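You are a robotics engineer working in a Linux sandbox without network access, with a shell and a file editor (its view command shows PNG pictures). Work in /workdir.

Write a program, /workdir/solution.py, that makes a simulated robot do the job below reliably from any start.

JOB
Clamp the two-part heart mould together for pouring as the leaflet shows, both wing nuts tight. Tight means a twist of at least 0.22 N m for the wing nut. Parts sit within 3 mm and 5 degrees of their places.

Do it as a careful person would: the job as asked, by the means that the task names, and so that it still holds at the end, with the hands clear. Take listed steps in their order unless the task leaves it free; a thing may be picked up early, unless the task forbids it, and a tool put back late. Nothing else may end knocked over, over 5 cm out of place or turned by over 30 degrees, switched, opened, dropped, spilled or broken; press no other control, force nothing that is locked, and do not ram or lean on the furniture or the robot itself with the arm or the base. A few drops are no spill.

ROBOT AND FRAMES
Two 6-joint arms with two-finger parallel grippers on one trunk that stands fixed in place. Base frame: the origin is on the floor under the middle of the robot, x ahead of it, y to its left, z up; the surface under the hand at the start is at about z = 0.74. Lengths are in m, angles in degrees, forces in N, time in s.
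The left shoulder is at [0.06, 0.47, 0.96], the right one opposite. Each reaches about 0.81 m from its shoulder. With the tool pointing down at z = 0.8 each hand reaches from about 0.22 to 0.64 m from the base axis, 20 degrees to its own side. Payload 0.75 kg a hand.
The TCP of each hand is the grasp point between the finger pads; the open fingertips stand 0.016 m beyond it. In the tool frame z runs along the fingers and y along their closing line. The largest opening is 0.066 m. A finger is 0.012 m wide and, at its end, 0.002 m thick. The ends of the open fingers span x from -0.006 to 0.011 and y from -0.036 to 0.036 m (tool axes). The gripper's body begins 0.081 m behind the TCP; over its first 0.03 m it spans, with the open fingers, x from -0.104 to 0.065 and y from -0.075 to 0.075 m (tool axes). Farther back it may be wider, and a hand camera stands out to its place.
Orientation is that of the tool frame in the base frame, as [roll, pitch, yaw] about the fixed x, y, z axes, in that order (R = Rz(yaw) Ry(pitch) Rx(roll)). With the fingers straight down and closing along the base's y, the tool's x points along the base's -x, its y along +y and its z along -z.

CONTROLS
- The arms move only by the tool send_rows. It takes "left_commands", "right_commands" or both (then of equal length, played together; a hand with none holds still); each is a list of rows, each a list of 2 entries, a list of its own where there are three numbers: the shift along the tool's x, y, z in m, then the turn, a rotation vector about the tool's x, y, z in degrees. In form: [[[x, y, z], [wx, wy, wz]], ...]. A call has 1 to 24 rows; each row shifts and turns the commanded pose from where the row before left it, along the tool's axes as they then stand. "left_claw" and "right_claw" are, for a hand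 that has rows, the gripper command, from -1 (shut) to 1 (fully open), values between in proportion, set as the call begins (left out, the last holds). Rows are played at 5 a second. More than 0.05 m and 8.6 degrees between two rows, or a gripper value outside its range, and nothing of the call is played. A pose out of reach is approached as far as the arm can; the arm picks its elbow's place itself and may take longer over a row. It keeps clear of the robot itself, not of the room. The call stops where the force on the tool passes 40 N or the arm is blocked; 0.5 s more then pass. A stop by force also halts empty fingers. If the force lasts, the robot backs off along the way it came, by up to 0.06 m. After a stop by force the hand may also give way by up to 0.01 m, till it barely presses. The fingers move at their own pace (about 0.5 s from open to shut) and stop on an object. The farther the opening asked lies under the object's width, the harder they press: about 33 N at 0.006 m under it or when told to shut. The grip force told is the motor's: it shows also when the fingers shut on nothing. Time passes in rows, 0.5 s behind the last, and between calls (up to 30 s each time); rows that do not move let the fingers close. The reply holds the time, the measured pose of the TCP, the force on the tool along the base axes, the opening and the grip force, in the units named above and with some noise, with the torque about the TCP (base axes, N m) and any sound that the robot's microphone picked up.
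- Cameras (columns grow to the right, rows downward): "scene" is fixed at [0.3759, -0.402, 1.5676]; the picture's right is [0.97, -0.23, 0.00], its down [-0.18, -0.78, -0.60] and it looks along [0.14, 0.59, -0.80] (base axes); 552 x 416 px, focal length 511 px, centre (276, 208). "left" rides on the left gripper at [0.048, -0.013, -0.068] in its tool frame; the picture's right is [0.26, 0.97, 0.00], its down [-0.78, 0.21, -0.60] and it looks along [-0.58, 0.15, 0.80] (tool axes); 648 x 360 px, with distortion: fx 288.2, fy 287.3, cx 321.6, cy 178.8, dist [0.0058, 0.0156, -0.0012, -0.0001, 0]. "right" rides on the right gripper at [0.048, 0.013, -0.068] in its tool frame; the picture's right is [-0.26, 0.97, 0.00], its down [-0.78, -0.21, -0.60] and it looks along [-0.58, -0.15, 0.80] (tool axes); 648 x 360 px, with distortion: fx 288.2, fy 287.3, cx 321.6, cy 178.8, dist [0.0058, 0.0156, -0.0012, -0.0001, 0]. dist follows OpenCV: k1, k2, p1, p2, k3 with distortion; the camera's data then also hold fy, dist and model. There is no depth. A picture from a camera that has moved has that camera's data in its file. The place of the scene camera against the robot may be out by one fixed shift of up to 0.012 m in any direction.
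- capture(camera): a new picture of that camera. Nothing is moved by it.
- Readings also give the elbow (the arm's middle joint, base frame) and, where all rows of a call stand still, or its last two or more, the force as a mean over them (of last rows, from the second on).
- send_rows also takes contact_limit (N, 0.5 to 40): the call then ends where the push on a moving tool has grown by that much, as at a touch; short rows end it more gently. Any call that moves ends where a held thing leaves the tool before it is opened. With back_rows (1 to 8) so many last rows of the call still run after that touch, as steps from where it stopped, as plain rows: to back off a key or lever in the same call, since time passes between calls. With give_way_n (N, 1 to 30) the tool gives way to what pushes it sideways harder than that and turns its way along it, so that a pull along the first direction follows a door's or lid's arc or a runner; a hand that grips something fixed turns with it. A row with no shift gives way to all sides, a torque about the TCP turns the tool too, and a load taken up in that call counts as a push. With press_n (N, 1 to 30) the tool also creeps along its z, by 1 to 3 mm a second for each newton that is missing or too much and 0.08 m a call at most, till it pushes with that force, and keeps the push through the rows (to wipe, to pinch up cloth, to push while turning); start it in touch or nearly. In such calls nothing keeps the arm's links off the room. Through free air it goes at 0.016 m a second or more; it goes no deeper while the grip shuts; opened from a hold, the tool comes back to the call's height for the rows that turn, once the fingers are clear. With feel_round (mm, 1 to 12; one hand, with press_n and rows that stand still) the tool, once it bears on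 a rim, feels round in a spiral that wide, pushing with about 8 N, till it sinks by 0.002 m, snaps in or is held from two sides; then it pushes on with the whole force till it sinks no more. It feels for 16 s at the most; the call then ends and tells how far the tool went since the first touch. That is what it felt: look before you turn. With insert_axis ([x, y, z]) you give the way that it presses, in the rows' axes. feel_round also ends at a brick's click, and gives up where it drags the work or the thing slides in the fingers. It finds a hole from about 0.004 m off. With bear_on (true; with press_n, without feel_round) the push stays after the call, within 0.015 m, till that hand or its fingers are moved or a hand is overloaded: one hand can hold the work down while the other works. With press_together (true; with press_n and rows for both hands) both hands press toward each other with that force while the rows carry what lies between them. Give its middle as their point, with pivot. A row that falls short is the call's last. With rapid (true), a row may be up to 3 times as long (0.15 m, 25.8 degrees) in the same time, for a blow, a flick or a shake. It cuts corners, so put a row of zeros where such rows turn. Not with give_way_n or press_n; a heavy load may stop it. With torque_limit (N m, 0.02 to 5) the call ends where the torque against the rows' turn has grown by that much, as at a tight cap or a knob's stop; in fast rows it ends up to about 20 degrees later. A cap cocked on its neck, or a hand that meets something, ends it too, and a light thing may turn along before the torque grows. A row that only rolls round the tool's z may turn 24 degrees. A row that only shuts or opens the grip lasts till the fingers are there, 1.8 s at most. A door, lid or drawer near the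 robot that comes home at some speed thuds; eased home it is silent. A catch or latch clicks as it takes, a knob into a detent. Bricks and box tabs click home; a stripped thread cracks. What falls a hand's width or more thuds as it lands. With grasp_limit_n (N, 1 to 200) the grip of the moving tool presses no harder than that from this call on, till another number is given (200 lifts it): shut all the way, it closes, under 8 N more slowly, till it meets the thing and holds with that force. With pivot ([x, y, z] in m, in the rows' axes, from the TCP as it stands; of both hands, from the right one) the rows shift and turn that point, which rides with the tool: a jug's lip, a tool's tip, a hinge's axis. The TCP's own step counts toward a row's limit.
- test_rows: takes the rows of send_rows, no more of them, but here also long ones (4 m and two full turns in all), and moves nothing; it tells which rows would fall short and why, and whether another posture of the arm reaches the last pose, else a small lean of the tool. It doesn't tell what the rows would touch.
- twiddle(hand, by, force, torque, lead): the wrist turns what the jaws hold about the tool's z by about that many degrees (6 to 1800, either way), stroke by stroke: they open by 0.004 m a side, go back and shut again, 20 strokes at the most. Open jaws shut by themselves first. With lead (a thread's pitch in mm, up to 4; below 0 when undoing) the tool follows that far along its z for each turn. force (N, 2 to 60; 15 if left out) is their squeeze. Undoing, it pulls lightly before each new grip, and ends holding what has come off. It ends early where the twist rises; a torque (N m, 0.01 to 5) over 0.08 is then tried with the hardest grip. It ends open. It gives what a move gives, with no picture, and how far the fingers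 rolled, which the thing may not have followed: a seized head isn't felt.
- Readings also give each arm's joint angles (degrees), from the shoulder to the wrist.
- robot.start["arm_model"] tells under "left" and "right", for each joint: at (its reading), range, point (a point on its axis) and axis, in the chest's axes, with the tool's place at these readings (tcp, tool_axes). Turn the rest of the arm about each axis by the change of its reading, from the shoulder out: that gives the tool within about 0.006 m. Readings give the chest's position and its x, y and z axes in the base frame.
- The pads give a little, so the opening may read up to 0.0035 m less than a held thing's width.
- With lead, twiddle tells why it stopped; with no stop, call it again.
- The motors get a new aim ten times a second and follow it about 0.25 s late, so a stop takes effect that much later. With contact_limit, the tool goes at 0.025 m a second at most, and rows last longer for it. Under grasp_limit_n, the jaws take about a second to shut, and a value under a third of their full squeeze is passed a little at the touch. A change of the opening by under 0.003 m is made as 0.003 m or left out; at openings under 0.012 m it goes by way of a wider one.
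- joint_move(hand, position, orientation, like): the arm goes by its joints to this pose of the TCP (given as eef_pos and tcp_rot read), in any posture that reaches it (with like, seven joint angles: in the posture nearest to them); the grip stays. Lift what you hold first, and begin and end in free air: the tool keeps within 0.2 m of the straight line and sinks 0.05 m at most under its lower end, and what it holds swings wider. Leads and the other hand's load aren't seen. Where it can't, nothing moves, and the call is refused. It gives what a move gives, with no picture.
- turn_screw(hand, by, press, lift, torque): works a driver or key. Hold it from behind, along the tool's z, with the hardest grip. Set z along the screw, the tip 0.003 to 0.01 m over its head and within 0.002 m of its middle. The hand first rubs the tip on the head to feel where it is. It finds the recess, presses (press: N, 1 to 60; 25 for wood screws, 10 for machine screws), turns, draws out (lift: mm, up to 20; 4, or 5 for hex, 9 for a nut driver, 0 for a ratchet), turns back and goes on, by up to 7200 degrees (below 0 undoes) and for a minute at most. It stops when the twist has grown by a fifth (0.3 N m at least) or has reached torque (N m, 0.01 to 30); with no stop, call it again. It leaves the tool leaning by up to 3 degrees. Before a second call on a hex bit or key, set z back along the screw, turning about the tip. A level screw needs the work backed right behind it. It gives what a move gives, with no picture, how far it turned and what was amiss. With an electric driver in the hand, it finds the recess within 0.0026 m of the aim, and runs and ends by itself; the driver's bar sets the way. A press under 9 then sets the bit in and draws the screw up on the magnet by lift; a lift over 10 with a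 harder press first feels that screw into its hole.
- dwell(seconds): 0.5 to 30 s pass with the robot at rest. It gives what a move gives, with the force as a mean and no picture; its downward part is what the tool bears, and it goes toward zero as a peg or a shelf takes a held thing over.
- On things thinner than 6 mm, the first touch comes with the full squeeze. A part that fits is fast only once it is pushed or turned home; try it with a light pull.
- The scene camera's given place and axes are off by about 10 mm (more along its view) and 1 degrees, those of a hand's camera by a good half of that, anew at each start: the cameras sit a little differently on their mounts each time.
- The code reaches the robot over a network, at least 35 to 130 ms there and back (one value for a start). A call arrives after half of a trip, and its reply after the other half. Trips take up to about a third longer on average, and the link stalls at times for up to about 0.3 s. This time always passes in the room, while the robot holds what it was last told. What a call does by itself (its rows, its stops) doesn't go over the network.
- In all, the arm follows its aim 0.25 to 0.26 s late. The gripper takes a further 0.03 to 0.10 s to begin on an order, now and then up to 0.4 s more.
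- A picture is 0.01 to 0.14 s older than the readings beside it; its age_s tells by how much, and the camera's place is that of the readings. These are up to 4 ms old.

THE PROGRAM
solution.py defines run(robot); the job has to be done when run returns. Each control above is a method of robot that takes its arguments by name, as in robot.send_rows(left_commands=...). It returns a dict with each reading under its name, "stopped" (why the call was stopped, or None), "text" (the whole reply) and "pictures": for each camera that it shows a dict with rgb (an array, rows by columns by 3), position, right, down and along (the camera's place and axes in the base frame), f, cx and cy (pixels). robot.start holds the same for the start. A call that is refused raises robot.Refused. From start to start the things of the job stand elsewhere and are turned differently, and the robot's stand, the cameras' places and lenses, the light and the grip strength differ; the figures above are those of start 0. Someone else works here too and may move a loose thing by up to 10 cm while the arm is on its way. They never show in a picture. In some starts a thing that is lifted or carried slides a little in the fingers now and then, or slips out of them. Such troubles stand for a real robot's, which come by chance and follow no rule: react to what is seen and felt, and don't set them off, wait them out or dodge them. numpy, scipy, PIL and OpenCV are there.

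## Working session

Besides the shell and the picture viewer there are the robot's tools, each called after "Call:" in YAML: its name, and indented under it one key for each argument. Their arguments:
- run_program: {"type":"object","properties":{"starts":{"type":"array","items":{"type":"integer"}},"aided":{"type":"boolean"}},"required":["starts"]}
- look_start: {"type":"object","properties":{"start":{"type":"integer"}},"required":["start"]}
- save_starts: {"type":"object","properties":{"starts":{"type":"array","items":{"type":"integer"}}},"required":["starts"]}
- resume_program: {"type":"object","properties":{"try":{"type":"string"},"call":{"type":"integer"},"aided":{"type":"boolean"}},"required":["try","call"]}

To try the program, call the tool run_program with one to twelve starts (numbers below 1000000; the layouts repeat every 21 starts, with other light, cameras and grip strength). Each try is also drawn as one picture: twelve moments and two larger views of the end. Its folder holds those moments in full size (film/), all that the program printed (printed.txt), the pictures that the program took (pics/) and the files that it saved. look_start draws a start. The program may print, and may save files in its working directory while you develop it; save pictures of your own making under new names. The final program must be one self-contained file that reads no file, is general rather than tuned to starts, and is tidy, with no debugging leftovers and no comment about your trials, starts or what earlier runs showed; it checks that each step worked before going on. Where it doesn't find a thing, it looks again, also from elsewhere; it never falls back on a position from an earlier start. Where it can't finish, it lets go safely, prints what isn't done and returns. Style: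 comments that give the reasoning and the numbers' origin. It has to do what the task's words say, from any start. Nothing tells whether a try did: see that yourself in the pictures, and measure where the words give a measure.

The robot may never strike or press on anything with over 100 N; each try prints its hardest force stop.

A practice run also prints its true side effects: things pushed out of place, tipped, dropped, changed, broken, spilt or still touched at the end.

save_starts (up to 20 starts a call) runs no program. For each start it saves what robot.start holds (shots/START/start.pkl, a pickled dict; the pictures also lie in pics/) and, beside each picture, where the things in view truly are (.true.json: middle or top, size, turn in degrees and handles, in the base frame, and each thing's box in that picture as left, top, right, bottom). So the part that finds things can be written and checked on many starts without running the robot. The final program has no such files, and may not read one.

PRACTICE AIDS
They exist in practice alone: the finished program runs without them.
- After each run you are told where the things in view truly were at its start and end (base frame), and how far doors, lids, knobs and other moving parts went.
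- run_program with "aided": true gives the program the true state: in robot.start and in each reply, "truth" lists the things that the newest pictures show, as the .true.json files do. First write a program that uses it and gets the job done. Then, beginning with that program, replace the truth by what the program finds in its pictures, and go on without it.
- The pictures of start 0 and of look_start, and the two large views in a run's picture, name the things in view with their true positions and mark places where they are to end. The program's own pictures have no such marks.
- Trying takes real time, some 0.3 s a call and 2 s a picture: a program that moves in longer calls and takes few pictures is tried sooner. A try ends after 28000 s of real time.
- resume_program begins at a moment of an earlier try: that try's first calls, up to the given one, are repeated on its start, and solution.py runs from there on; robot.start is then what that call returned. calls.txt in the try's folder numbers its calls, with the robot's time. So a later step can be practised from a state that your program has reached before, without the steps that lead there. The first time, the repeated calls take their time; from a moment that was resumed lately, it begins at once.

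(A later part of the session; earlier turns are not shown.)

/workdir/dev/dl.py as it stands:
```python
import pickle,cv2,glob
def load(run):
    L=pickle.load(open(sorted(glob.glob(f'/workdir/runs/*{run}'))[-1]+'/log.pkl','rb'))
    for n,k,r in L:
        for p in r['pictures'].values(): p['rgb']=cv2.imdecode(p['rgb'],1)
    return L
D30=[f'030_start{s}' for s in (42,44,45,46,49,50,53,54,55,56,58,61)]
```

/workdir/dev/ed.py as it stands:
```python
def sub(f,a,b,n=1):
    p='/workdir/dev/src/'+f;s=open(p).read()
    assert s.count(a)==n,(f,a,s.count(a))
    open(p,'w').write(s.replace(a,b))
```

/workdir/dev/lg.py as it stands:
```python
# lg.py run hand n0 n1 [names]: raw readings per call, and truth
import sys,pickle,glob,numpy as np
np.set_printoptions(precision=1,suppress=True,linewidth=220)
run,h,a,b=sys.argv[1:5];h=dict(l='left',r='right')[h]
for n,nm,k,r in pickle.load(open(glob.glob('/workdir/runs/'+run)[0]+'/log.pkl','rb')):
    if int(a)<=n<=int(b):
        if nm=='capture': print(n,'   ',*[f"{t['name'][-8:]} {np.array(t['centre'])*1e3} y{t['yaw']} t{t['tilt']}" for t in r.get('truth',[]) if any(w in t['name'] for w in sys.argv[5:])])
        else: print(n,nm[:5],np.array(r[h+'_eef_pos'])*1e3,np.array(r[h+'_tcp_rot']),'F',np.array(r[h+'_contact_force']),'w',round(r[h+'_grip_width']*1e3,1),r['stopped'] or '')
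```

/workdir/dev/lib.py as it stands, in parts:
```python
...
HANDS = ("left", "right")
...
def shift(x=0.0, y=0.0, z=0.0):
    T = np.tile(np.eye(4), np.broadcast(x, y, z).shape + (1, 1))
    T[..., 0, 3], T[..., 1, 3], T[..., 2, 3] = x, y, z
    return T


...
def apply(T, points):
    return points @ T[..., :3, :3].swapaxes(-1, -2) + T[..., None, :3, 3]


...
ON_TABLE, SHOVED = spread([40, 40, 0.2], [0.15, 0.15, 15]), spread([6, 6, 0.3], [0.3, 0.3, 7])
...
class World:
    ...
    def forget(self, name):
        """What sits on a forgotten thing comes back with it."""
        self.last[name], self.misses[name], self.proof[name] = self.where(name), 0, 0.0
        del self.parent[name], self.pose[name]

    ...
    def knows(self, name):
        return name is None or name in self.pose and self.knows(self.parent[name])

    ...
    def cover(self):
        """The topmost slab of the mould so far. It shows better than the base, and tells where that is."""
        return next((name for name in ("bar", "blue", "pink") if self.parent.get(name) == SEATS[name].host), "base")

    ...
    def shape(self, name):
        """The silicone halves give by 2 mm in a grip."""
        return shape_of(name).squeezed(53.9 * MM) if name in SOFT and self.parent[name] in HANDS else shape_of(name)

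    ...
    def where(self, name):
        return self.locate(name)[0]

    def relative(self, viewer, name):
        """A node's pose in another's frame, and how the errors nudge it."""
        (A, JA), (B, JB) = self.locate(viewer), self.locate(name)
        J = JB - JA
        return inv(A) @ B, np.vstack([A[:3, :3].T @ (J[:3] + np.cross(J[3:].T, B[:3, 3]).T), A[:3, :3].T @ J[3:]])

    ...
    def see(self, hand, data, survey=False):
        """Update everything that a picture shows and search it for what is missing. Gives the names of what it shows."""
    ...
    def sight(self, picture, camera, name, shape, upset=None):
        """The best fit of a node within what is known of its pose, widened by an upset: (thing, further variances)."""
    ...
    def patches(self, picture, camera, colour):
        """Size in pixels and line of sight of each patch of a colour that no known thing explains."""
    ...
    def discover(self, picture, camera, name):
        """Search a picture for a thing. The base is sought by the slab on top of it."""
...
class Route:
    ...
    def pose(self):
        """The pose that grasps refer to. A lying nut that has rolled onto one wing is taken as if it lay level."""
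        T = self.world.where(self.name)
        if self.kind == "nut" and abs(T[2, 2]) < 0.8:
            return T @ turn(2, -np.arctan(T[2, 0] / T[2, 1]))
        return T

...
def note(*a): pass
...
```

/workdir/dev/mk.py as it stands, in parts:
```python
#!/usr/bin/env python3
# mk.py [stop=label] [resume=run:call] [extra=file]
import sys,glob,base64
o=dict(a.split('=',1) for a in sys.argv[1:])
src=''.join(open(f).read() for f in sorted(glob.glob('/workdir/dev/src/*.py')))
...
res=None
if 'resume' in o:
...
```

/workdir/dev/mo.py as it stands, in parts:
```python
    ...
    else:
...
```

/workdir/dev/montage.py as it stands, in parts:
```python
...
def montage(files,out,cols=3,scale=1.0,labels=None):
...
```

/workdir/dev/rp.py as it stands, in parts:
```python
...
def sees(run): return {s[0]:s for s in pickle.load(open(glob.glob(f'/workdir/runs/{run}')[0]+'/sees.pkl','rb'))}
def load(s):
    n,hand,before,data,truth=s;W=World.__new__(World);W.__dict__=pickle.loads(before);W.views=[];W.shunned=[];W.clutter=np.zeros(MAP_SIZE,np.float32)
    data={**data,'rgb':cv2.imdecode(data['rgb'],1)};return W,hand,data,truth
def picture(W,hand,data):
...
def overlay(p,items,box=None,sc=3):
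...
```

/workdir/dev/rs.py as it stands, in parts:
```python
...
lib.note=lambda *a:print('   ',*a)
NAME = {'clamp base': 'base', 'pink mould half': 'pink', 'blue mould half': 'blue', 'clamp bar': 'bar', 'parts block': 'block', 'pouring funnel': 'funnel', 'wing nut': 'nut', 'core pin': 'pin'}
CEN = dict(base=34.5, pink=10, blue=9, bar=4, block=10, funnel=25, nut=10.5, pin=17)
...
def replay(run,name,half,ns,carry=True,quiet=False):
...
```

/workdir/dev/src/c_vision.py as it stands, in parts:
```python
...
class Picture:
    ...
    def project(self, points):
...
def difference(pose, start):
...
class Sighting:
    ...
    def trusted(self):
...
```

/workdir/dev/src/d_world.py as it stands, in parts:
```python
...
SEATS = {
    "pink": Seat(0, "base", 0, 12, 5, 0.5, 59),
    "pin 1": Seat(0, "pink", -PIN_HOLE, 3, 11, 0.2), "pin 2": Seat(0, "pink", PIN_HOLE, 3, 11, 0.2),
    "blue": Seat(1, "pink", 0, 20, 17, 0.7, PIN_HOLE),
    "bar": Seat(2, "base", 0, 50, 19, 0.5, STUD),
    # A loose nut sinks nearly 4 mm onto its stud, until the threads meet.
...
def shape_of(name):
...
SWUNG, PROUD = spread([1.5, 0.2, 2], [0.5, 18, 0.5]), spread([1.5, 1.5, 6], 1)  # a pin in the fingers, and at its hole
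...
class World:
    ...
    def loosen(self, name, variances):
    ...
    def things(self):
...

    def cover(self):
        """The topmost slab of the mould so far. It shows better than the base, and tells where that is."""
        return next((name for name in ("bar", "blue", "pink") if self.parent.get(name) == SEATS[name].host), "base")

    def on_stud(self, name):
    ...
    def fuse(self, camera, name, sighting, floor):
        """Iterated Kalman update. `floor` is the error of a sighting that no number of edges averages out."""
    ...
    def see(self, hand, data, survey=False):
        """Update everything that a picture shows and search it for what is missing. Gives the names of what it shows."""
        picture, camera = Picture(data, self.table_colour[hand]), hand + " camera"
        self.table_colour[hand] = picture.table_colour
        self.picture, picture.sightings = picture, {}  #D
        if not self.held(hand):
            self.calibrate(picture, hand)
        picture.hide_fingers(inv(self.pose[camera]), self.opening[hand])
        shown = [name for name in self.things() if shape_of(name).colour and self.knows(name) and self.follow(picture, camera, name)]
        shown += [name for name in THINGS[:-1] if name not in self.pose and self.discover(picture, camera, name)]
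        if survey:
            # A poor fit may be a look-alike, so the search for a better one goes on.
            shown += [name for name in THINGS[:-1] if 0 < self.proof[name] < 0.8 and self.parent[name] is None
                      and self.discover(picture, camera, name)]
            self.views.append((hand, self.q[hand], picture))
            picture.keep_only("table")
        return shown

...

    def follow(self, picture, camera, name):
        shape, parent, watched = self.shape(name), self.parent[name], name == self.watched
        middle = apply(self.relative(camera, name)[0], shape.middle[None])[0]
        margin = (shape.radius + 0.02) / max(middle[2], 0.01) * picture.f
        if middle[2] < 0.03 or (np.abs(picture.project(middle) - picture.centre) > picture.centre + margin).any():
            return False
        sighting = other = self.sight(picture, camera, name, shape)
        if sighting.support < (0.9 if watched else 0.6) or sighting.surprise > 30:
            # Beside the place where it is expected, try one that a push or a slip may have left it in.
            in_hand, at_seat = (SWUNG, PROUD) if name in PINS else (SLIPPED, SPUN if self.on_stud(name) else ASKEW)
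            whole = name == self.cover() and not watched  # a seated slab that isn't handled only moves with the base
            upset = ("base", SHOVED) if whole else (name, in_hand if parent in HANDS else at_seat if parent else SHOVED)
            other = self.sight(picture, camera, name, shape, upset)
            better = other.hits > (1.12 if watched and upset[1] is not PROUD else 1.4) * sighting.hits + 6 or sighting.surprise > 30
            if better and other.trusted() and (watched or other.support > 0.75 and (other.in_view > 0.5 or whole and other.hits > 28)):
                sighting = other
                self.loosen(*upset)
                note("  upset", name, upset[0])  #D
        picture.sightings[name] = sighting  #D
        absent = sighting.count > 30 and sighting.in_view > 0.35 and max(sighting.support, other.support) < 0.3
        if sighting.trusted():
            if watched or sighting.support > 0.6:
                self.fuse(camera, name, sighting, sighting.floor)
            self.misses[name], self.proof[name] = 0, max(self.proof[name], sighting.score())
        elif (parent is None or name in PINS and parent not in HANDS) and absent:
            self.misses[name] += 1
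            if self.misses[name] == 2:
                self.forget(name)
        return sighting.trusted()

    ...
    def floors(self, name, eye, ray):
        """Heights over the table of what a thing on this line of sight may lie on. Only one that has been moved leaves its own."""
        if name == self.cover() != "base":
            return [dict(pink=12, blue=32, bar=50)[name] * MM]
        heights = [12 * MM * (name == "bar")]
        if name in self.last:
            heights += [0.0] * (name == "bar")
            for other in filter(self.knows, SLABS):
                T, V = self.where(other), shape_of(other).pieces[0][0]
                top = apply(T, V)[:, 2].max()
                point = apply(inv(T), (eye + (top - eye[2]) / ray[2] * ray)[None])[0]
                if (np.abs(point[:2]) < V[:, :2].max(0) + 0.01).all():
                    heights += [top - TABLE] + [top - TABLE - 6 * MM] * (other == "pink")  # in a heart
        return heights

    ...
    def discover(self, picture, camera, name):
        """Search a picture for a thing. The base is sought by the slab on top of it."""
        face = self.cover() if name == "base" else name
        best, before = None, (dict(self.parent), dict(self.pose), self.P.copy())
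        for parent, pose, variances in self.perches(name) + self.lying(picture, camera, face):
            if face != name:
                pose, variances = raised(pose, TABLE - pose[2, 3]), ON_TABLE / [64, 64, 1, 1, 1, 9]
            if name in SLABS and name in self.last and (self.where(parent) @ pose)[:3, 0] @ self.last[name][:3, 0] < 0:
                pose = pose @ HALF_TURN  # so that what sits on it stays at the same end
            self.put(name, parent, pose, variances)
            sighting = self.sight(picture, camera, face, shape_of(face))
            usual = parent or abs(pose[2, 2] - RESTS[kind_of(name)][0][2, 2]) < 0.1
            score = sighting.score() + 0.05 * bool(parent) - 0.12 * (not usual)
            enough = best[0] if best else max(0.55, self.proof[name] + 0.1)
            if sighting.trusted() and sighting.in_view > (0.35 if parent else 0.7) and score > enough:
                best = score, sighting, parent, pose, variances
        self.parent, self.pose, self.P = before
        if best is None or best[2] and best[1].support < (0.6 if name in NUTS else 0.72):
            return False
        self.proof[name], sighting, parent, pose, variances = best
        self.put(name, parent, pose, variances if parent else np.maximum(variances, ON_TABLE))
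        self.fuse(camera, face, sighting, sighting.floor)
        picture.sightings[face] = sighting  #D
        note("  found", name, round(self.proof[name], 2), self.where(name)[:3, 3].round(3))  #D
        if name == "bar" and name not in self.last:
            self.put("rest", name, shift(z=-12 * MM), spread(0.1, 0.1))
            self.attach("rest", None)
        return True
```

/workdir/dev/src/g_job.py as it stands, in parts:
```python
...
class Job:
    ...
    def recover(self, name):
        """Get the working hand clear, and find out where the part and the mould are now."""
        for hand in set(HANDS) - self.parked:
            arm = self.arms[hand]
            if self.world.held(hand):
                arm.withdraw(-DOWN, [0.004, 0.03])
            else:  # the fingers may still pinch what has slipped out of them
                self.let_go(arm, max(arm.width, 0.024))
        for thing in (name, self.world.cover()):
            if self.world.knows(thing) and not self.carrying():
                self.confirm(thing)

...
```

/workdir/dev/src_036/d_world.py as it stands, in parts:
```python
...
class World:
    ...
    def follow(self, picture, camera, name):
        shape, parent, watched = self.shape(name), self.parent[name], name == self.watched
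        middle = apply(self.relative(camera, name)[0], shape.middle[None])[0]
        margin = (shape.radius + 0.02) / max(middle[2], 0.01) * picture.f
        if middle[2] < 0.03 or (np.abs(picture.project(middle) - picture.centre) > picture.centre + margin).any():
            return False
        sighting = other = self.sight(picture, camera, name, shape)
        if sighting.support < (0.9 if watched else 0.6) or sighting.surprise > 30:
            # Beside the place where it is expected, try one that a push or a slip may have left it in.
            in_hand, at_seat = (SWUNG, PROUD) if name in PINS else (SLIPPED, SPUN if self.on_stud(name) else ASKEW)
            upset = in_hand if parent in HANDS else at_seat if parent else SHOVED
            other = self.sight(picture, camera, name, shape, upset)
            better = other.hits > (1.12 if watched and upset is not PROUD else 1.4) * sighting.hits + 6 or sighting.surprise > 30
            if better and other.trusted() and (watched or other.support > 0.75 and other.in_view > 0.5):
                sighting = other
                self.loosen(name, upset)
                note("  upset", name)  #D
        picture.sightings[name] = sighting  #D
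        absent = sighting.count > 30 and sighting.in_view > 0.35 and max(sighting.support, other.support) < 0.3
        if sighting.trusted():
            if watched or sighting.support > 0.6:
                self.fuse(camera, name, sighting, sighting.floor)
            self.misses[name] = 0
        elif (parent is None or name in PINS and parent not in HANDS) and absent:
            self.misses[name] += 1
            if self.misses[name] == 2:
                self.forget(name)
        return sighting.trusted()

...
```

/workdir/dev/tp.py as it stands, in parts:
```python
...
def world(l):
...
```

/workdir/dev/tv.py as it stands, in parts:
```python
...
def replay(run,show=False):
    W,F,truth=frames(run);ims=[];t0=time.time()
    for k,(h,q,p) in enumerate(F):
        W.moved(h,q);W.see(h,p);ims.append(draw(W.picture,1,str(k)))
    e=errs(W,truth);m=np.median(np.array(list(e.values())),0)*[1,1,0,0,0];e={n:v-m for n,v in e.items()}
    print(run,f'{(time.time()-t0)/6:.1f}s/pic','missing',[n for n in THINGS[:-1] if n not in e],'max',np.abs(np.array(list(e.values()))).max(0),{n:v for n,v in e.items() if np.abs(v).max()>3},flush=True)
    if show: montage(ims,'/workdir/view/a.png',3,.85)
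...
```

```bash
cd /workdir/dev; export OMP_NUM_THREADS=1; sed -i 's/W.see(h,p);ims/W.see(h,p,True);ims/' tv.py; sed -i 's/^def load(s):/def load(s):/; s/W.views=\[\];W.shunned=\[\];/W.views=[];W.shunned=[];W.__dict__.setdefault("proof",dict.fromkeys(THINGS,0.9));/' rp.py; python3 tv.py 036_start119 $(cd ../runs; ls -d 03[456]_start*)
```

```text
036_start119 0.5s/pic missing [] max [2.34 1.42 0.43 1.03 0.11] {}
034_start0 0.6s/pic missing [] max [0.4  0.64 0.44 0.44 0.06] {}
034_start1 0.5s/pic missing [] max [3.28 3.51 0.45 0.78 0.17] {'base': array([ 0.99,  3.45,  0.35, -0.78,  0.16]), 'pink': array([ 1.93,  3.51,  0.02, -0.14,  0.01]), 'nut 1': array([-3.28, -0.45,  0.32, -0.34,  0.13])}
034_start10 0.4s/pic missing [] max [0.54 0.78 0.45 0.58 0.26] {}
034_start12 0.4s/pic missing [] max [1.7  1.28 0.42 0.94 0.3 ] {}
034_start18 0.4s/pic missing [] max [1.26 1.31 0.45 0.5  0.28] {}
034_start2 0.5s/pic missing [] max [1.19 2.07 0.52 2.04 0.55] {}
034_start20 0.5s/pic missing [] max [2.11 2.35 0.49 0.74 0.21] {}
034_start3 0.5s/pic missing ['funnel'] max [6.32 2.86 0.64 2.62 0.44] {'pink': array([-6.32, -2.5 , -0.11,  0.78,  0.05]), 'blue': array([-5.2 ,  0.69, -0.13,  1.1 ,  0.01])}
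034_start5 0.5s/pic missing [] max [4.   2.5  0.44 1.42 0.23] {'blue': array([ 4.  ,  0.8 , -0.01, -0.86,  0.02])}
034_start6 0.5s/pic missing [] max [0.85 0.91 0.44 0.48 0.25] {}
034_start8 0.5s/pic missing [] max [1.62 1.11 0.36 0.95 0.43] {}
034_start9 0.4s/pic missing [] max [1.14 1.33 0.49 0.46 0.14] {}
035_start0 0.6s/pic missing [] max [0.59 0.63 0.44 0.4  0.19] {}
035_start11 0.5s/pic missing [] max [1.82 3.66 0.36 1.47 0.35] {'pink': array([ 0.92,  3.66,  0.06, -0.69,  0.  ])}
035_start13 0.5s/pic missing [] max [1.78 1.43 0.46 0.74 0.3 ] {}
035_start14 0.5s/pic missing [] max [4.53 2.46 0.48 1.29 0.17] {'pink': array([ 3.58,  2.46,  0.04, -0.68,  0.08]), 'blue': array([ 4.53,  0.92, -0.02, -0.56,  0.03])}
035_start15 0.4s/pic missing [] max [0.9  0.91 0.44 1.01 0.19] {}
035_start16 0.5s/pic missing [] max [2.33 5.61 0.48 0.97 0.37] {'pink': array([-0.9 ,  5.61, -0.04, -0.37,  0.02]), 'blue': array([ 0.98,  4.81,  0.06, -0.09,  0.06])}
035_start17 0.4s/pic missing [] max [1.84 0.57 0.35 2.12 0.37] {}
035_start18 0.5s/pic missing [] max [1.11 1.34 0.45 0.41 0.15] {}
035_start19 0.4s/pic missing ['pin 2'] max [2.71 1.98 0.42 1.5  0.15] {}
035_start4 0.4s/pic missing [] max [4.76 2.3  0.33 1.41 0.24] {'pink': array([ 4.03,  2.3 ,  0.02, -0.68,  0.03]), 'blue': array([ 4.76,  0.85,  0.07, -0.82,  0.05])}
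035_start7 0.3s/pic missing [] max [1.69 0.73 0.34 0.68 0.2 ] {}
035_start9 0.4s/pic missing [] max [1.1  1.71 0.5  0.49 0.17] {}
036_start105 0.5s/pic missing [] max [0.77 0.97 0.45 0.53 0.06] {}
036_start106 0.5s/pic missing [] max [2.27 1.61 0.44 1.23 0.18] {}
036_start107 0.6s/pic missing [] max [0.9  2.09 0.47 0.96 0.14] {}
036_start108 0.5s/pic missing ['funnel'] max [7.65 4.51 0.4  2.83 0.75] {'base': array([-2.83, -4.51,  0.4 ,  2.51,  0.75]), 'pink': array([-7.65, -2.95,  0.01,  0.88,  0.01]), 'blue': array([-6.91,  0.38, -0.16,  1.3 ,  0.  ]), 'nut 1': array([-2.01, -4.45,  0.4 ,  2.83,  0.17])}
036_start110 0.5s/pic missing [] max [3.95 2.69 0.44 1.59 0.16] {'pink': array([ 3.04,  2.54,  0.02, -0.08,  0.01]), 'blue': array([ 3.95,  1.34, -0.  , -0.84,  0.02])}
036_start111 0.6s/pic missing [] max [0.93 1.32 0.49 0.44 0.15] {}
036_start113 0.5s/pic missing [] max [0.98 0.67 0.35 0.95 0.23] {}
036_start114 0.4s/pic missing [] max [1.2  1.25 0.46 0.69 0.25] {}
036_start115 0.5s/pic missing [] max [0.98 1.01 0.35 0.64 0.12] {}
036_start117 0.4s/pic missing [] max [1.33 1.42 0.45 0.67 0.17] {}
036_start119 0.4s/pic missing [] max [2.34 1.42 0.43 1.03 0.11] {}
036_start125 0.4s/pic missing [] max [2.39 2.28 0.43 0.77 0.26] {}
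```

```bash
cd /workdir/dev; export OMP_NUM_THREADS=1; cat > t1.py <<'E'
from rs import *
replay('036_start107','bar',100,[635,640,660,665][:2]+[n for n in sees('036_start107') if 640<n<700])
replay('036_start117','bar',100,[398,401,404,407,411])
for run in ('036_start110','036_start114'):
  S=sees(run)
  for n in list(S)[20::9]:
    W,h,d,t=load(S[n]);c=W.cover();T=W.where('base');W.forget('base');W.last['base']=W.last['base']@shift(.03,.02)
    W.see(h,d);print(run,n,c,W.knows('base') and (difference(W.where('base'),T)*[1e3,1e3,1e3,57,57,57]).round(1))
E
python3 t1.py 2>&1 | cut -c1-330
```

```text
635 r base:0.90/24/4[-1.9  0.1 -0.2  0.1] pink!:0.43/36/2[-1.5 -0.4  0.1  0.1] blue:0.89/42/7[-1.6  0.4 -0.   0.2] bar:0.89/41/2[-1.5  0.8 -0.2  0.1] block:0.92/73/7[-2.   0.6  0.2  0. ] funnel:0.82/126/7[-1.7  0.6  1.3  0. ] nut 2!:0.63/18/3[-3.2  0.7 -0.8  0.6]
640 r base!:0.00/23/0[ 2.1  4.1 -0.2  0.1] pink!:0.00/29/0[2.5 3.6 0.1 0.1] blue!:0.00/60/0[ 2.4  4.4 -0.   0.2] bar!:0.02/42/0[ 2.5  4.8 -0.2  0.1] block:0.95/84/0[-2.   0.6  0.2  0.1] funnel:0.80/140/2[-1.4  0.3  1.1 -0.7]
660 r base!:0.00/24/0[ 2.1  4.1 -0.2  0.1] pink!:0.00/31/0[2.5 3.6 0.1 0.1] blue!:0.00/60/0[ 2.4  3.4 -0.   0.2] bar!:0.07/38/0[ 2.5  3.8 -0.2  0.1] block:0.95/78/0[-2.   0.6  0.2  0.1] funnel:0.76/140/1[-1.9  0.2  0.2  0.1] nut 2!:0.60/15/2[ 1.8  4.7 -0.8  0.6]
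665 r base!:0.00/23/0[ 2.1  4.1 -0.2  0.1] pink!:0.00/28/0[2.5 3.6 0.1 0.1] blue!:0.00/60/0[ 2.4  3.4 -0.   0.2] bar!:0.05/44/0[ 2.5  3.8 -0.2  0.1] block:0.95/83/0[-2.   0.6  0.2  0.1] funnel:0.81/140/1[-2.   0.9  1.   0.2] nut 2!:0.00/9/0[ 1.8  4.7 -0.8  0.6]
686 r base!:0.00/24/0[ 2.1  4.1 -0.2  0.1] pink!:0.00/31/0[2.5 3.6 0.1 0.1] blue!:0.00/61/0[ 2.4  2.4 -0.   0.2] bar!:0.04/40/0[2.5 3.8 0.8 0.1] block:0.95/80/1[-2.   0.6  0.2  0.1] funnel:0.69/139/11[-1.4  1.2 -0.2 -0.8] nut 2!:0.56/16/2[ 1.8  4.7 -0.8  0.6]
      upset funnel funnel
691 r base!:0.00/24/0[ 2.1  4.1 -0.2  0.1] pink!:0.00/31/0[2.5 3.6 0.1 0.1] blue!:0.00/61/0[ 2.4  2.4 -0.   0.2] bar!:0.02/42/0[ 2.5  3.8 -0.2  0.1] block:0.95/84/0[-2.   0.6  0.2  0.1] funnel:0.84/140/0[-2.  -0.1  1.4  0.6] nut 2!:0.69/8/3[ 1.8  4.7 -0.8  0.6]
398 r base!:0.02/100/1[ 2.9  7.4 -0.1  0. ] blue!:0.03/122/0[3.7 6.7 0.4 0.2] bar!:0.09/153/0[3.5 7.2 0.4 0.8] funnel:0.97/86/1[ 0.9 -0.2  0.3  0.2]
      upset bar base
401 r base:0.56/58/0[ 0.2  0.8 -0.1  0.1] pink!:0.03/26/0[-0.2  0.1  0.2  0. ] blue!:0.33/48/6[1.  0.1 0.3 0.2] bar:0.85/169/3[0.9 0.6 0.2 0.7] block:1.00/75/0[ 0.5 -0.2 -0.1  0. ] funnel:0.86/126/1[ 0.9 -0.1  0.3  0.2] nut 2:0.93/31/0[ 0.4 -0.2  0.4  0. ]
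404 r base:0.72/36/1[ 0.7  1.1 -0.2  0.1] blue:0.93/17/0[1.4 0.4 0.3 0.2] bar:0.80/65/4[1.2 0.9 0.1 0.8] block:0.99/164/2[ 0.4 -0.2 -0.1  0. ] nut 2:0.98/39/0[ 0.4 -0.2  0.4 -0. ]
407 r pink!:0.24/35/0[-0.1 -0.2  0.2  0.1] blue!:0.43/73/1[ 1.1 -0.2  0.4  0.2] bar:0.91/55/1[1.  0.3 0.2 0.8] block:0.99/144/1[ 0.4 -0.3 -0.1  0. ] funnel:0.96/141/1[ 0.9 -0.1  0.3  0.2] nut 2:0.97/38/1[ 0.5 -0.2  0.4  0. ]
411 l base:0.66/46/0[ 0.4  0.5 -0.1  0.2] pink!:0.14/25/0[-0.1 -0.2  0.2  0.2] blue:0.54/84/0[ 1.1 -0.2  0.4  0.4] bar:0.82/150/4[0.9 0.2 0.1 0.6] funnel:0.81/81/0[ 0.9 -0.1  0.3  0.2]
036_start110 111 pink False
036_start110 162 pink False
036_start110 214 pink False
036_start110 272 blue False
036_start110 338 bar False
036_start110 392 bar False
036_start110 443 bar False
036_start110 490 bar False
036_start110 548 bar False
036_start110 599 bar False
036_start110 655 bar False
036_start110 725 bar False
036_start114 98 pink False
036_start114 154 pink False
036_start114 213 pink False
036_start114 262 pink False
      found base 0.88 [ 0.36 -0.09  0.74]
036_start114 319 blue [-0.3 -0.1  0.6  0.   0.1 -0.1]
036_start114 379 bar False
      found base 0.78 [ 0.36 -0.09  0.74]
036_start114 433 bar [-0.1 -0.2  0.5 -0.   0.2  0.1]
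036_start114 479 bar False
036_start114 530 bar False
036_start114 582 bar False
036_start114 629 bar False
036_start114 699 bar False
```

```bash
cd /workdir/dev; export OMP_NUM_THREADS=1; cat > t1.py <<'E'
from rs import *
ims=[]
for run,n in [('036_start107',640),('036_start107',665),('036_start117',398)]:
    W,h,d,t=load(sees(run)[n]);p=picture(W,h,d);cam=h+' camera';items=[]
    for m in ('base','blue','bar'):
        s=W.sight(p,cam,m,W.shape(m),('base',SHOVED));print(run,n,m,round(s.support,2),s.count,round(s.in_view,2),round(s.surprise),(difference(s.pose,W.relative(cam,m)[0])*[1e3,1e3,1e3,57,57,57]).round(1))
        items.append((W.shape(m),s.pose,dict(base=(0,0,255),blue=(255,0,255),bar=(0,255,0))[m]))
    ims.append(overlay(p,items,sc=1.25))
montage(ims,'/workdir/view/a.png',2,1)
E
python3 t1.py 2>&1 | cut -c1-330
```

```text
036_start107 640 base 0.94 22 0.1 1 [-1.  -3.6 -4.7  0.  -0.1  0.1]
036_start107 640 blue 0.93 30 0.14 1 [ 0.1 -3.7 -4.7 -0.  -0.5  0.4]
036_start107 640 bar 0.67 40 0.18 1 [ 4.7 -0.4 -0.1 -0.  -0.2  0.2]
036_start107 665 base 0.95 22 0.1 1 [-0.8 -3.5 -4.5 -0.  -0.2  0.2]
036_start107 665 blue 0.9 29 0.13 1 [ 0.9 -3.7 -4.6 -0.1 -1.   0.7]
036_start107 665 bar 0.67 43 0.2 2 [ 8.   1.2  2.4 -0.  -0.4  0.3]
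036_start117 398 base 0.87 81 0.38 2 [ 7.2  0.   0.4 -0.   1.6  4.7]
036_start117 398 blue 0.88 70 0.32 2 [ 6.9  1.3 -0.4  0.1  1.5  4.6]
036_start117 398 bar 0.73 158 0.72 3 [ 6.2  6.  -2.  -0.1  1.5  4.8]
```

View /workdir/view/a.png

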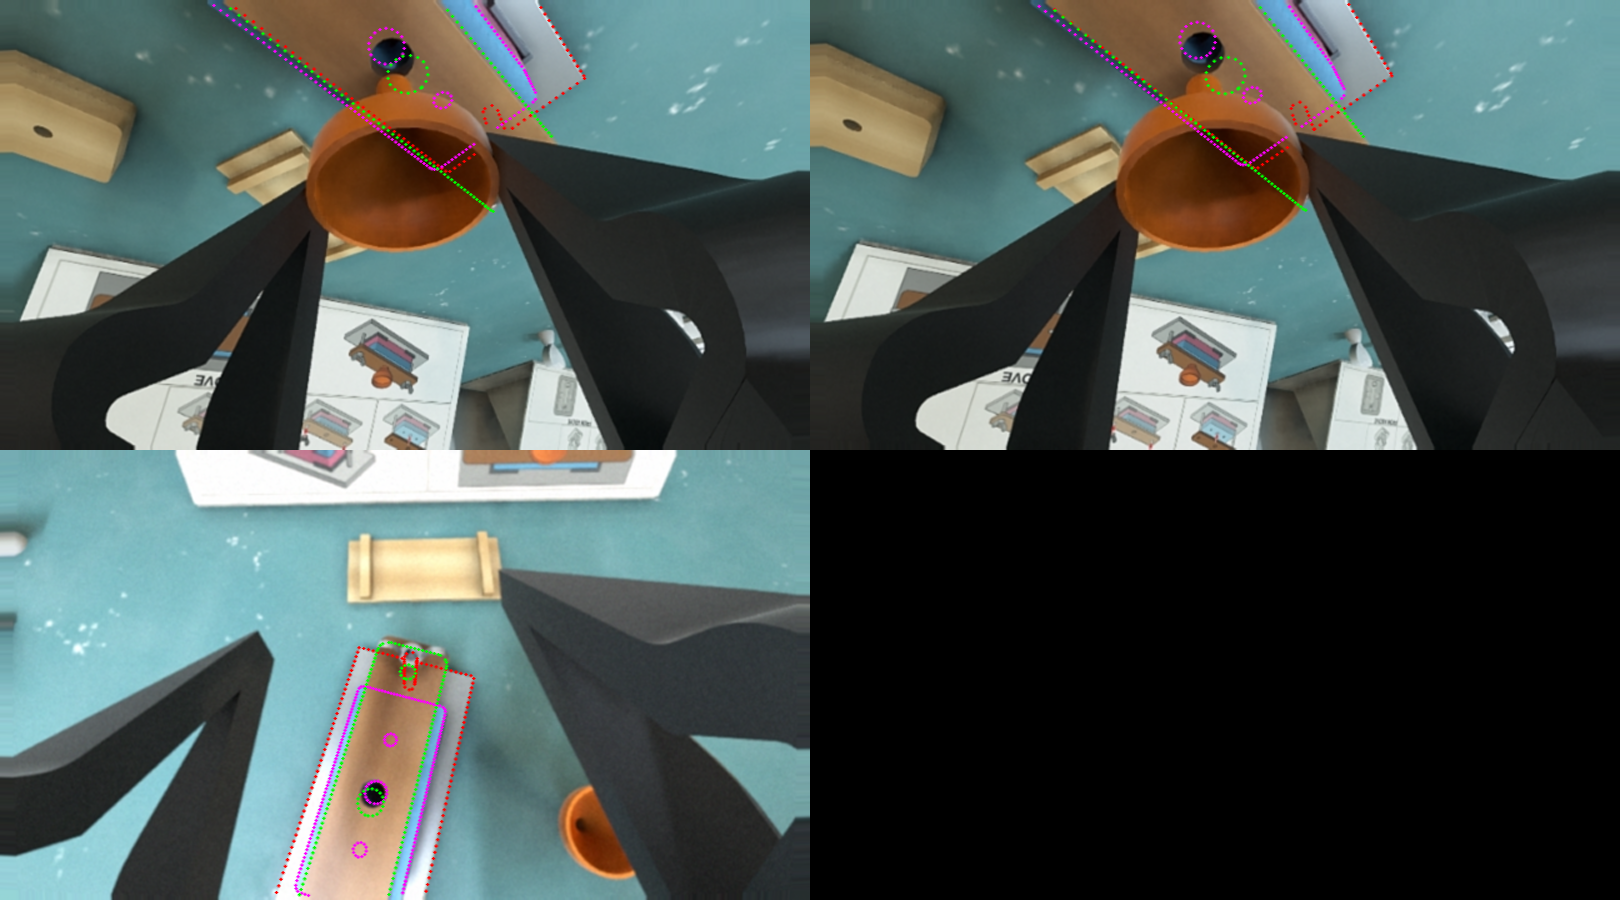

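```bash
cd /workdir/dev; export OMP_NUM_THREADS=1; cat > t1.py <<'E'
from ed import sub
f='d_world.py'
sub(f,'''    def cover(self):
        """The topmost slab of the mould so far. It shows better than the base, and tells where that is."""
        return next((name for name in ("bar", "blue", "pink") if self.parent.get(name) == SEATS[name].host), "base")
''','''    def stack(self):
        """The slabs of the mould so far, from the bottom up."""
        return ["base"] + [name for name in ("pink", "blue", "bar") if self.parent.get(name) == SEATS[name].host]

    def state(self):
        return dict(self.parent), dict(self.pose), dict(self.offsets), self.P.copy()

    def restore(self, state):
        self.parent, self.pose, self.offsets, self.P = map(copy.copy, state)
''')
sub(f,'''            whole = name == self.cover() and not watched  # a seated slab that isn't handled only moves with the base
            upset = ("base", SHOVED) if whole else (name, in_hand if parent in HANDS else at_seat if parent else SHOVED)
            other = self.sight(picture, camera, name, shape, upset)
            better = other.hits > (1.12 if watched and upset[1] is not PROUD else 1.4) * sighting.hits + 6 or sighting.surprise > 30
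            if better and other.trusted() and (watched or other.support > 0.75 and (other.in_view > 0.5 or whole and other.hits > 28)):
                sighting = other
                self.loosen(*upset)
                note("  upset", name, upset[0])  #D
''','''            upset = in_hand if parent in HANDS else at_seat if parent else SHOVED
            other = self.sight(picture, camera, name, shape, (name, upset))
            better = other.hits > (1.12 if watched and upset is not PROUD else 1.4) * sighting.hits + 6 or sighting.surprise > 30
            if better and other.trusted() and (watched or other.support > 0.75 and other.in_view > 0.5):
                sighting = other
                self.loosen(name, upset)
                note("  upset", name)  #D
''')
sub(f,'''    def follow(self, picture, camera, name):
        shape, parent, watched = self.shape(name), self.parent[name], name == self.watched
        middle = apply(self.relative(camera, name)[0], shape.middle[None])[0]
        margin = (shape.radius + 0.02) / max(middle[2], 0.01) * picture.f
        if middle[2] < 0.03 or (np.abs(picture.project(middle) - picture.centre) > picture.centre + margin).any():
            return False
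''','''    def framed(self, picture, camera, name):
        middle = apply(self.relative(camera, name)[0], shape_of(name).middle[None])[0]
        margin = (shape_of(name).radius + 0.02) / max(middle[2], 0.01) * picture.f
        return middle[2] > 0.03 and (np.abs(picture.project(middle) - picture.centre) < picture.centre + margin).all()

    def follow_mould(self, picture, camera):
        """A push moves the whole mould. Where it fits badly, each of its slabs may tell how far, and all of them judge that."""
        slabs = [name for name in self.stack() if self.knows(name) and self.framed(picture, camera, name)]

        def agreement():
            sightings = [self.sight(picture, camera, name, shape_of(name)) for name in slabs]
            return sum(s.hits for s in sightings), sum(s.count for s in sightings)

        hits, count = agreement()
        if hits < 0.4 * count:
            enough, before, best = 1.7 * hits + 25, self.state(), self.state()
            for name in slabs:
                sighting = self.sight(picture, camera, name, shape_of(name), ("base", SHOVED))
                if sighting.trusted():
                    self.loosen("base", SHOVED)
                    self.fuse(camera, name, sighting, sighting.floor)
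                    hits, count = agreement()
                    if hits > max(enough, 0.5 * count):
                        enough, best = hits, self.state()
                        note("  shoved", name, round(hits), count)  #D
                    self.restore(before)
            self.restore(best)

    def follow(self, picture, camera, name):
        shape, parent, watched = self.shape(name), self.parent[name], name == self.watched
        if not self.framed(picture, camera, name):
            return False
''')
sub(f,'''        shown = [name for name in self.things() if shape_of''','''        self.follow_mould(picture, camera)
        shown = [name for name in self.things() if shape_of''')
sub(f,'''        if name == self.cover() != "base":''','''        if name in self.stack()[1:]:''')
sub(f,'''        face = self.cover() if name == "base" else name
        best, before = None, (dict(self.parent), dict(self.pose), self.P.copy())
''','''        best, before, face = None, self.state(), self.stack()[-1] if name == "base" else name
''')
sub(f,"        self.parent, self.pose, self.P = before\n","        self.restore(before)\n")
sub('g_job.py','self.world.cover()','self.world.stack()[-1]')
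E
python3 t1.py; ./mk.py tr=8; cat > t1.py <<'E'
from rs import *
replay('036_start107','bar',100,[635,640,660,665])
replay('036_start117','bar',100,[398,401,404,407,411])
for run,ns in [('036_start106',[451,466,476,492,508,520]),('036_start117',[n for n in sees('036_start117') if 340<n<372])]:
  S=sees(run)
  for n in ns:
    W,h,d,t=load(S[n]);c=W.stack()[-1];T=W.where('base');iv=W.sight(picture(W,h,d),h+' camera',c,shape_of(c)).in_view;W.forget('base');W.last['base']=W.last['base']@shift(.03,.02)
    W.see(h,d);print(run,n,c,round(iv,2),W.knows('base') and (difference(W.where('base'),T)*[1e3,1e3,1e3,57,57,57]).round(1))
E
python3 t1.py 2>&1 | cut -c1-330
```

```text
635 r base:0.90/24/4[-1.9  0.1 -0.2  0.1] pink!:0.43/36/2[-1.5 -0.4  0.1  0.1] blue:0.89/42/7[-1.6  0.4 -0.   0.2] bar:0.89/41/2[-1.5  0.8 -0.2  0.1] block:0.92/73/7[-2.   0.6  0.2  0. ] funnel:0.82/126/7[-1.7  0.6  1.3  0. ] nut 2!:0.63/18/3[-3.2  0.7 -0.8  0.6]
      shoved base 135 169
      shoved pink 140 163
      shoved blue 147 168
640 r base:0.95/21/2[-2.3 -0.2  0.   0.2] pink!:0.28/25/0[-1.9 -0.7  0.3  0.2] blue:0.90/55/1[-2.   0.1  0.2  0.2] bar:0.92/66/3[-1.9  0.5  0.   0.1] block:0.95/84/0[-2.   0.6  0.2  0.1] funnel:0.80/140/2[-1.4  0.3  0.9 -0.7]
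660 r base:0.98/22/0[-2.5 -0.1  0.   0.2] pink!:0.19/27/0[-2.1 -0.7  0.3  0.2] blue:0.77/56/6[-2.2 -0.8  0.2  0.2] bar:0.95/46/0[-2.  -0.4  0.   0.2] block:0.95/78/0[-2.   0.6  0.2  0.1] funnel:0.76/140/1[-1.7  0.1  0.1  0.1] nut 2!:0.59/12/3[-2.3  0.5 -0.8  0.5]
665 r base:0.98/21/0[-2.5 -0.1  0.1  0.3] pink!:0.27/24/4[-2.1 -0.7  0.3  0.2] blue:0.87/53/1[-2.2 -0.8  0.2  0.2] bar:0.94/69/1[-2.1 -0.4  0.   0.2] block:0.94/83/0[-2.   0.6  0.2  0.1] funnel:0.81/140/1[-1.9  0.8  0.9  0.2]
      shoved base 344 380
      shoved blue 345 380
398 r base:0.89/102/3[ 1.1  0.7 -0.2  0.4] blue:0.95/120/2[1.8 0.  0.3 0.5] bar:0.86/159/13[1.4 0.3 0.3 1. ] funnel:0.98/86/0[ 0.9 -0.2  0.3  0.2]
401 r base:0.78/57/0[ 1.1  0.8 -0.1  0.2] pink!:0.24/39/0[0.6 0.1 0.2 0.3] blue:0.91/57/0[1.7 0.1 0.3 0.4] bar:0.84/181/7[1.4 0.4 0.2 0.7] block:1.00/75/1[ 0.4 -0.2 -0.1  0. ] funnel:0.87/121/0[ 0.9 -0.1  0.3  0.2] nut 2:0.93/31/0[ 0.4 -0.2  0.4  0. ]
404 r base:0.69/36/0[ 1.   0.8 -0.1  0.2] blue:0.90/17/1[1.6 0.1 0.3 0.4] bar:0.81/64/3[1.3 0.4 0.1 0.7] block:0.99/164/1[ 0.4 -0.2 -0.1  0. ] nut 2:0.98/39/0[ 0.4 -0.2  0.4  0. ]
407 r pink!:0.27/34/1[0.5 0.  0.1 0.3] blue!:0.44/74/0[1.6 0.1 0.3 0.4] bar:0.88/56/1[1.2 0.3 0.  0.7] block:0.99/144/0[ 0.4 -0.3 -0.1  0. ] funnel:0.97/141/1[ 0.9 -0.1  0.3  0.2] nut 2:0.97/38/1[ 0.5 -0.2  0.4  0. ]
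411 l base:0.73/47/1[ 0.8  0.7 -0.1  0.1] pink!:0.16/25/0[0.4 0.  0.2 0.2] blue:0.50/91/1[1.5 0.  0.3 0.4] bar:0.81/149/4[1.1 0.3 0.1 0.5] funnel:0.79/81/0[ 0.8 -0.1  0.3  0.2]
036_start106 451 bar 0.66 False
      found base 0.8 [0.34 0.02 0.74]
036_start106 466 bar 0.69 [-0.1 -0.4  0.3  0.1 -0.1  0. ]
036_start106 476 bar 0.52 False
036_start106 492 bar 0.53 False
036_start106 508 bar 0.65 False
036_start106 520 bar 0.36 False
036_start117 353 bar 0 False
      found nut 1 0.94 [ 0.44 -0.34  0.75]
036_start117 356 bar 0 False
036_start117 360 bar 0.72 False
036_start117 363 bar 0.99 False
```

```bash
cd /workdir/dev; export OMP_NUM_THREADS=1; cat > t1.py <<'E'
from rs import *
S=sees('036_start117')
for n in [363]+[n for n in S if 660<n<794]:
    W,h,d,t=load(S[n]);p=picture(W,h,d);cam=h+' camera'
    if n==363: W.forget('base')
    if W.knows('base'): print(n,'knows');continue
    if 'bar' in W.pose and n>363: del W.pose['bar'],W.parent['bar']
    W.parent['bar']='base';W.pose['bar']=SEATS['bar'].pose;W.doubted=[]
    print(n,h,[(a,r[2].round(2)) for a,r in W.patches(p,cam,'brown') if a>300],W.discover(p,cam,'base'),[x['centre'] for x in t if x['name']=='clamp base'])
E
python3 t1.py 2>&1 | cut -c1-200 | head -40
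```

```text
363 right [] False [[0.443, 0.002, 0.774]]
665 left [(np.int32(3764), np.float64(-0.68))] False [[0.43, 0.012, 0.774]]
668 left [(np.int32(546), np.float64(-0.78)), (np.int32(1962), np.float64(-0.72)), (np.int32(629), np.float64(-0.66))] False [[0.43, 0.012, 0.774]]
671 left [(np.int32(7888), np.float64(-1.1))] False [[0.43, 0.012, 0.774]]
675 right [(np.int32(7975), np.float64(-0.83)), (np.int32(5402), np.float64(-0.89))] False [[0.43, 0.012, 0.774]]
678 right [(np.int32(7777), np.float64(-0.8))] False [[0.43, 0.012, 0.774]]
681 right [] False [[0.43, 0.012, 0.774]]
684 right [(np.int32(4420), np.float64(-0.93))] False [[0.43, 0.012, 0.774]]
687 right [] False [[0.43, 0.012, 0.774]]
690 right [] False [[0.43, 0.012, 0.774]]
694 left [(np.int32(6453), np.float64(-0.83)), (np.int32(1360), np.float64(-0.79)), (np.int32(2871), np.float64(-0.85)), (np.int32(8925), np.float64(-0.88))] False [[0.43, 0.012, 0.774]]
697 left [(np.int32(12041), np.float64(-0.81)), (np.int32(750), np.float64(-0.87))] False [[0.43, 0.012, 0.774]]
700 left [] False [[0.43, 0.012, 0.774]]
703 left [] False [[0.43, 0.012, 0.774]]
706 left [(np.int32(1917), np.float64(-0.78))] False [[0.43, 0.012, 0.774]]
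709 left [] False [[0.43, 0.012, 0.774]]
713 right [] False [[0.43, 0.012, 0.774]]
716 right [] False [[0.43, 0.012, 0.774]]
719 right [] False [[0.43, 0.012, 0.774]]
723 left [] False [[0.43, 0.012, 0.774]]
726 left [] False [[0.43, 0.012, 0.774]]
729 left [] False [[0.43, 0.012, 0.774]]
733 right [(np.int32(2454), np.float64(-0.78)), (np.int32(7195), np.float64(-0.8)), (np.int32(5391), np.float64(-0.94))] False [[0.43, 0.012, 0.774]]
736 right [(np.int32(547), np.float64(-0.78)), (np.int32(512), np.float64(-0.78)), (np.int32(6349), np.float64(-0.89))] False [[0.43, 0.012, 0.774]]
739 right [(np.int32(9519), np.float64(-0.8))] False [[0.43, 0.012, 0.774]]
742 right [(np.int32(1354), np.float64(-0.78)), (np.int32(812), np.float64(-0.78))] False [[0.43, 0.012, 0.774]]
745 right [(np.int32(577), np.float64(-0.77))] False [[0.43, 0.012, 0.774]]
748 right [(np.int32(344), np.float64(-0.77))] False [[0.43, 0.012, 0.774]]
752 left [(np.int32(2442), np.float64(-0.78)), (np.int32(5550), np.float64(-0.8)), (np.int32(7554), np.float64(-0.94)), (np.int32(1436), np.float64(-1.12))] False [[0.43, 0.012, 0.774]]
756 right [(np.int32(913), np.float64(-0.82)), (np.int32(606), np.float64(-0.81)), (np.int32(12450), np.float64(-1.07))] False [[0.43, 0.012, 0.774]]
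761 right [(np.int32(11828), np.float64(-1.08))] False [[0.43, 0.012, 0.774]]
765 left [(np.int32(583), np.float64(-0.9))] False [[0.43, 0.012, 0.774]]
768 left [] False [[0.43, 0.012, 0.774]]
771 left [] False [[0.43, 0.012, 0.774]]
775 right [] False [[0.43, 0.012, 0.774]]
778 right [] False [[0.43, 0.012, 0.774]]
783 right [] False [[0.43, 0.012, 0.774]]
787 left [] False [[0.43, 0.012, 0.774]]
790 left [] False [[0.43, 0.012, 0.774]]
793 left [] False [[0.43, 0.012, 0.774]]
```

```bash
cd /workdir/dev; export OMP_NUM_THREADS=1; python3 mo.py 036_start117 363 665 671 675 678 694 697 733 739
```

```text
(no output)
```

View /workdir/view/a.png

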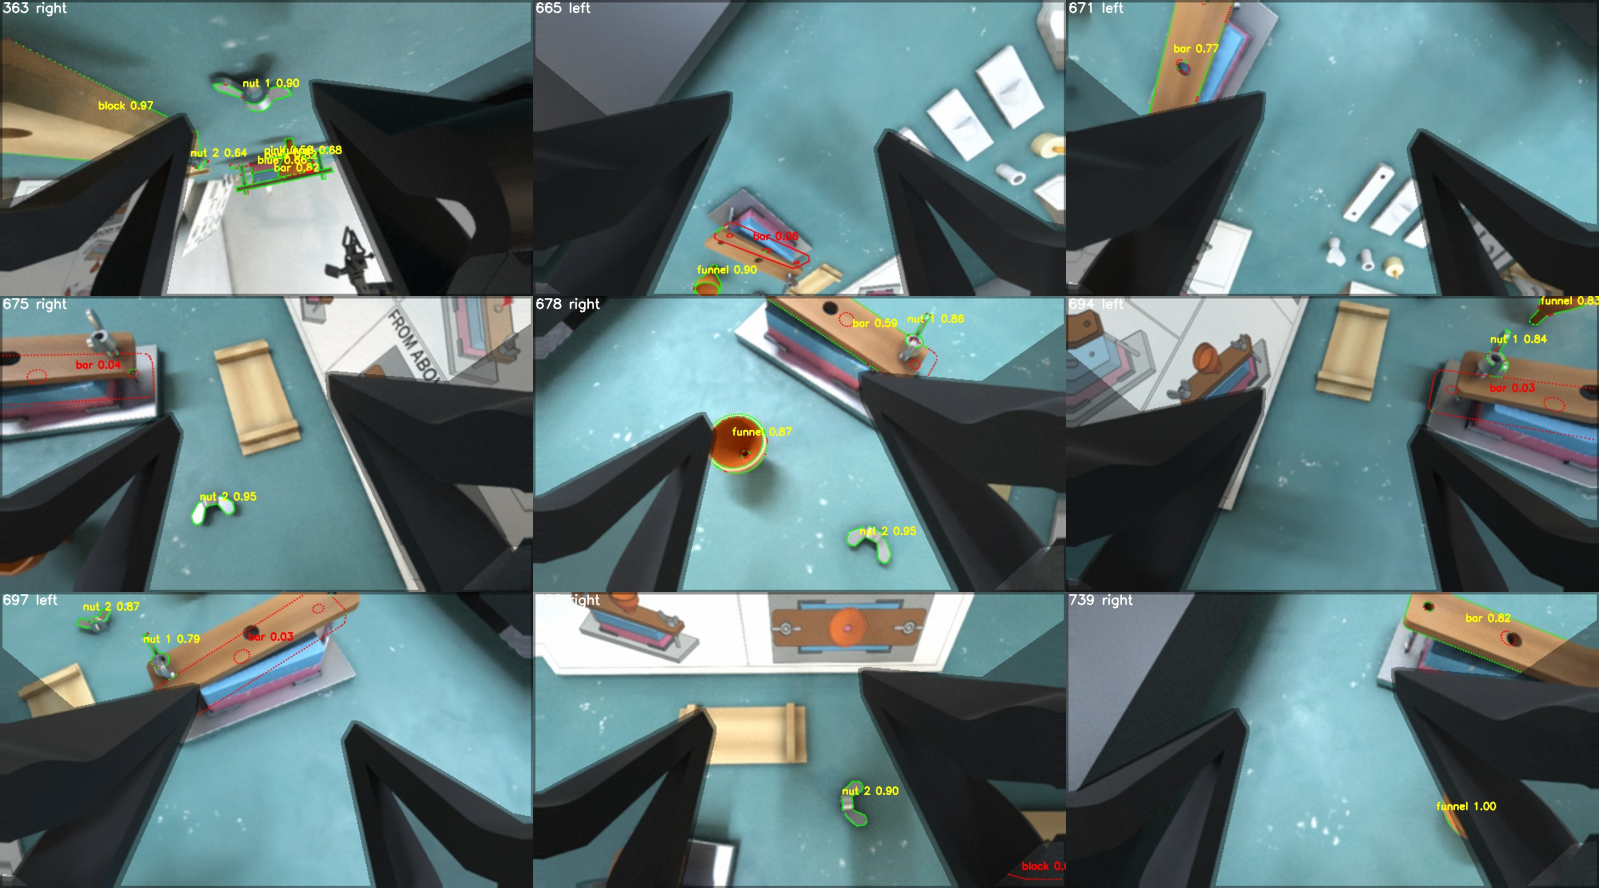

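```bash
cd /workdir/dev; ./mk.py tr=8 n=1300; cp -r src src_037
```

```text
(no output)
```

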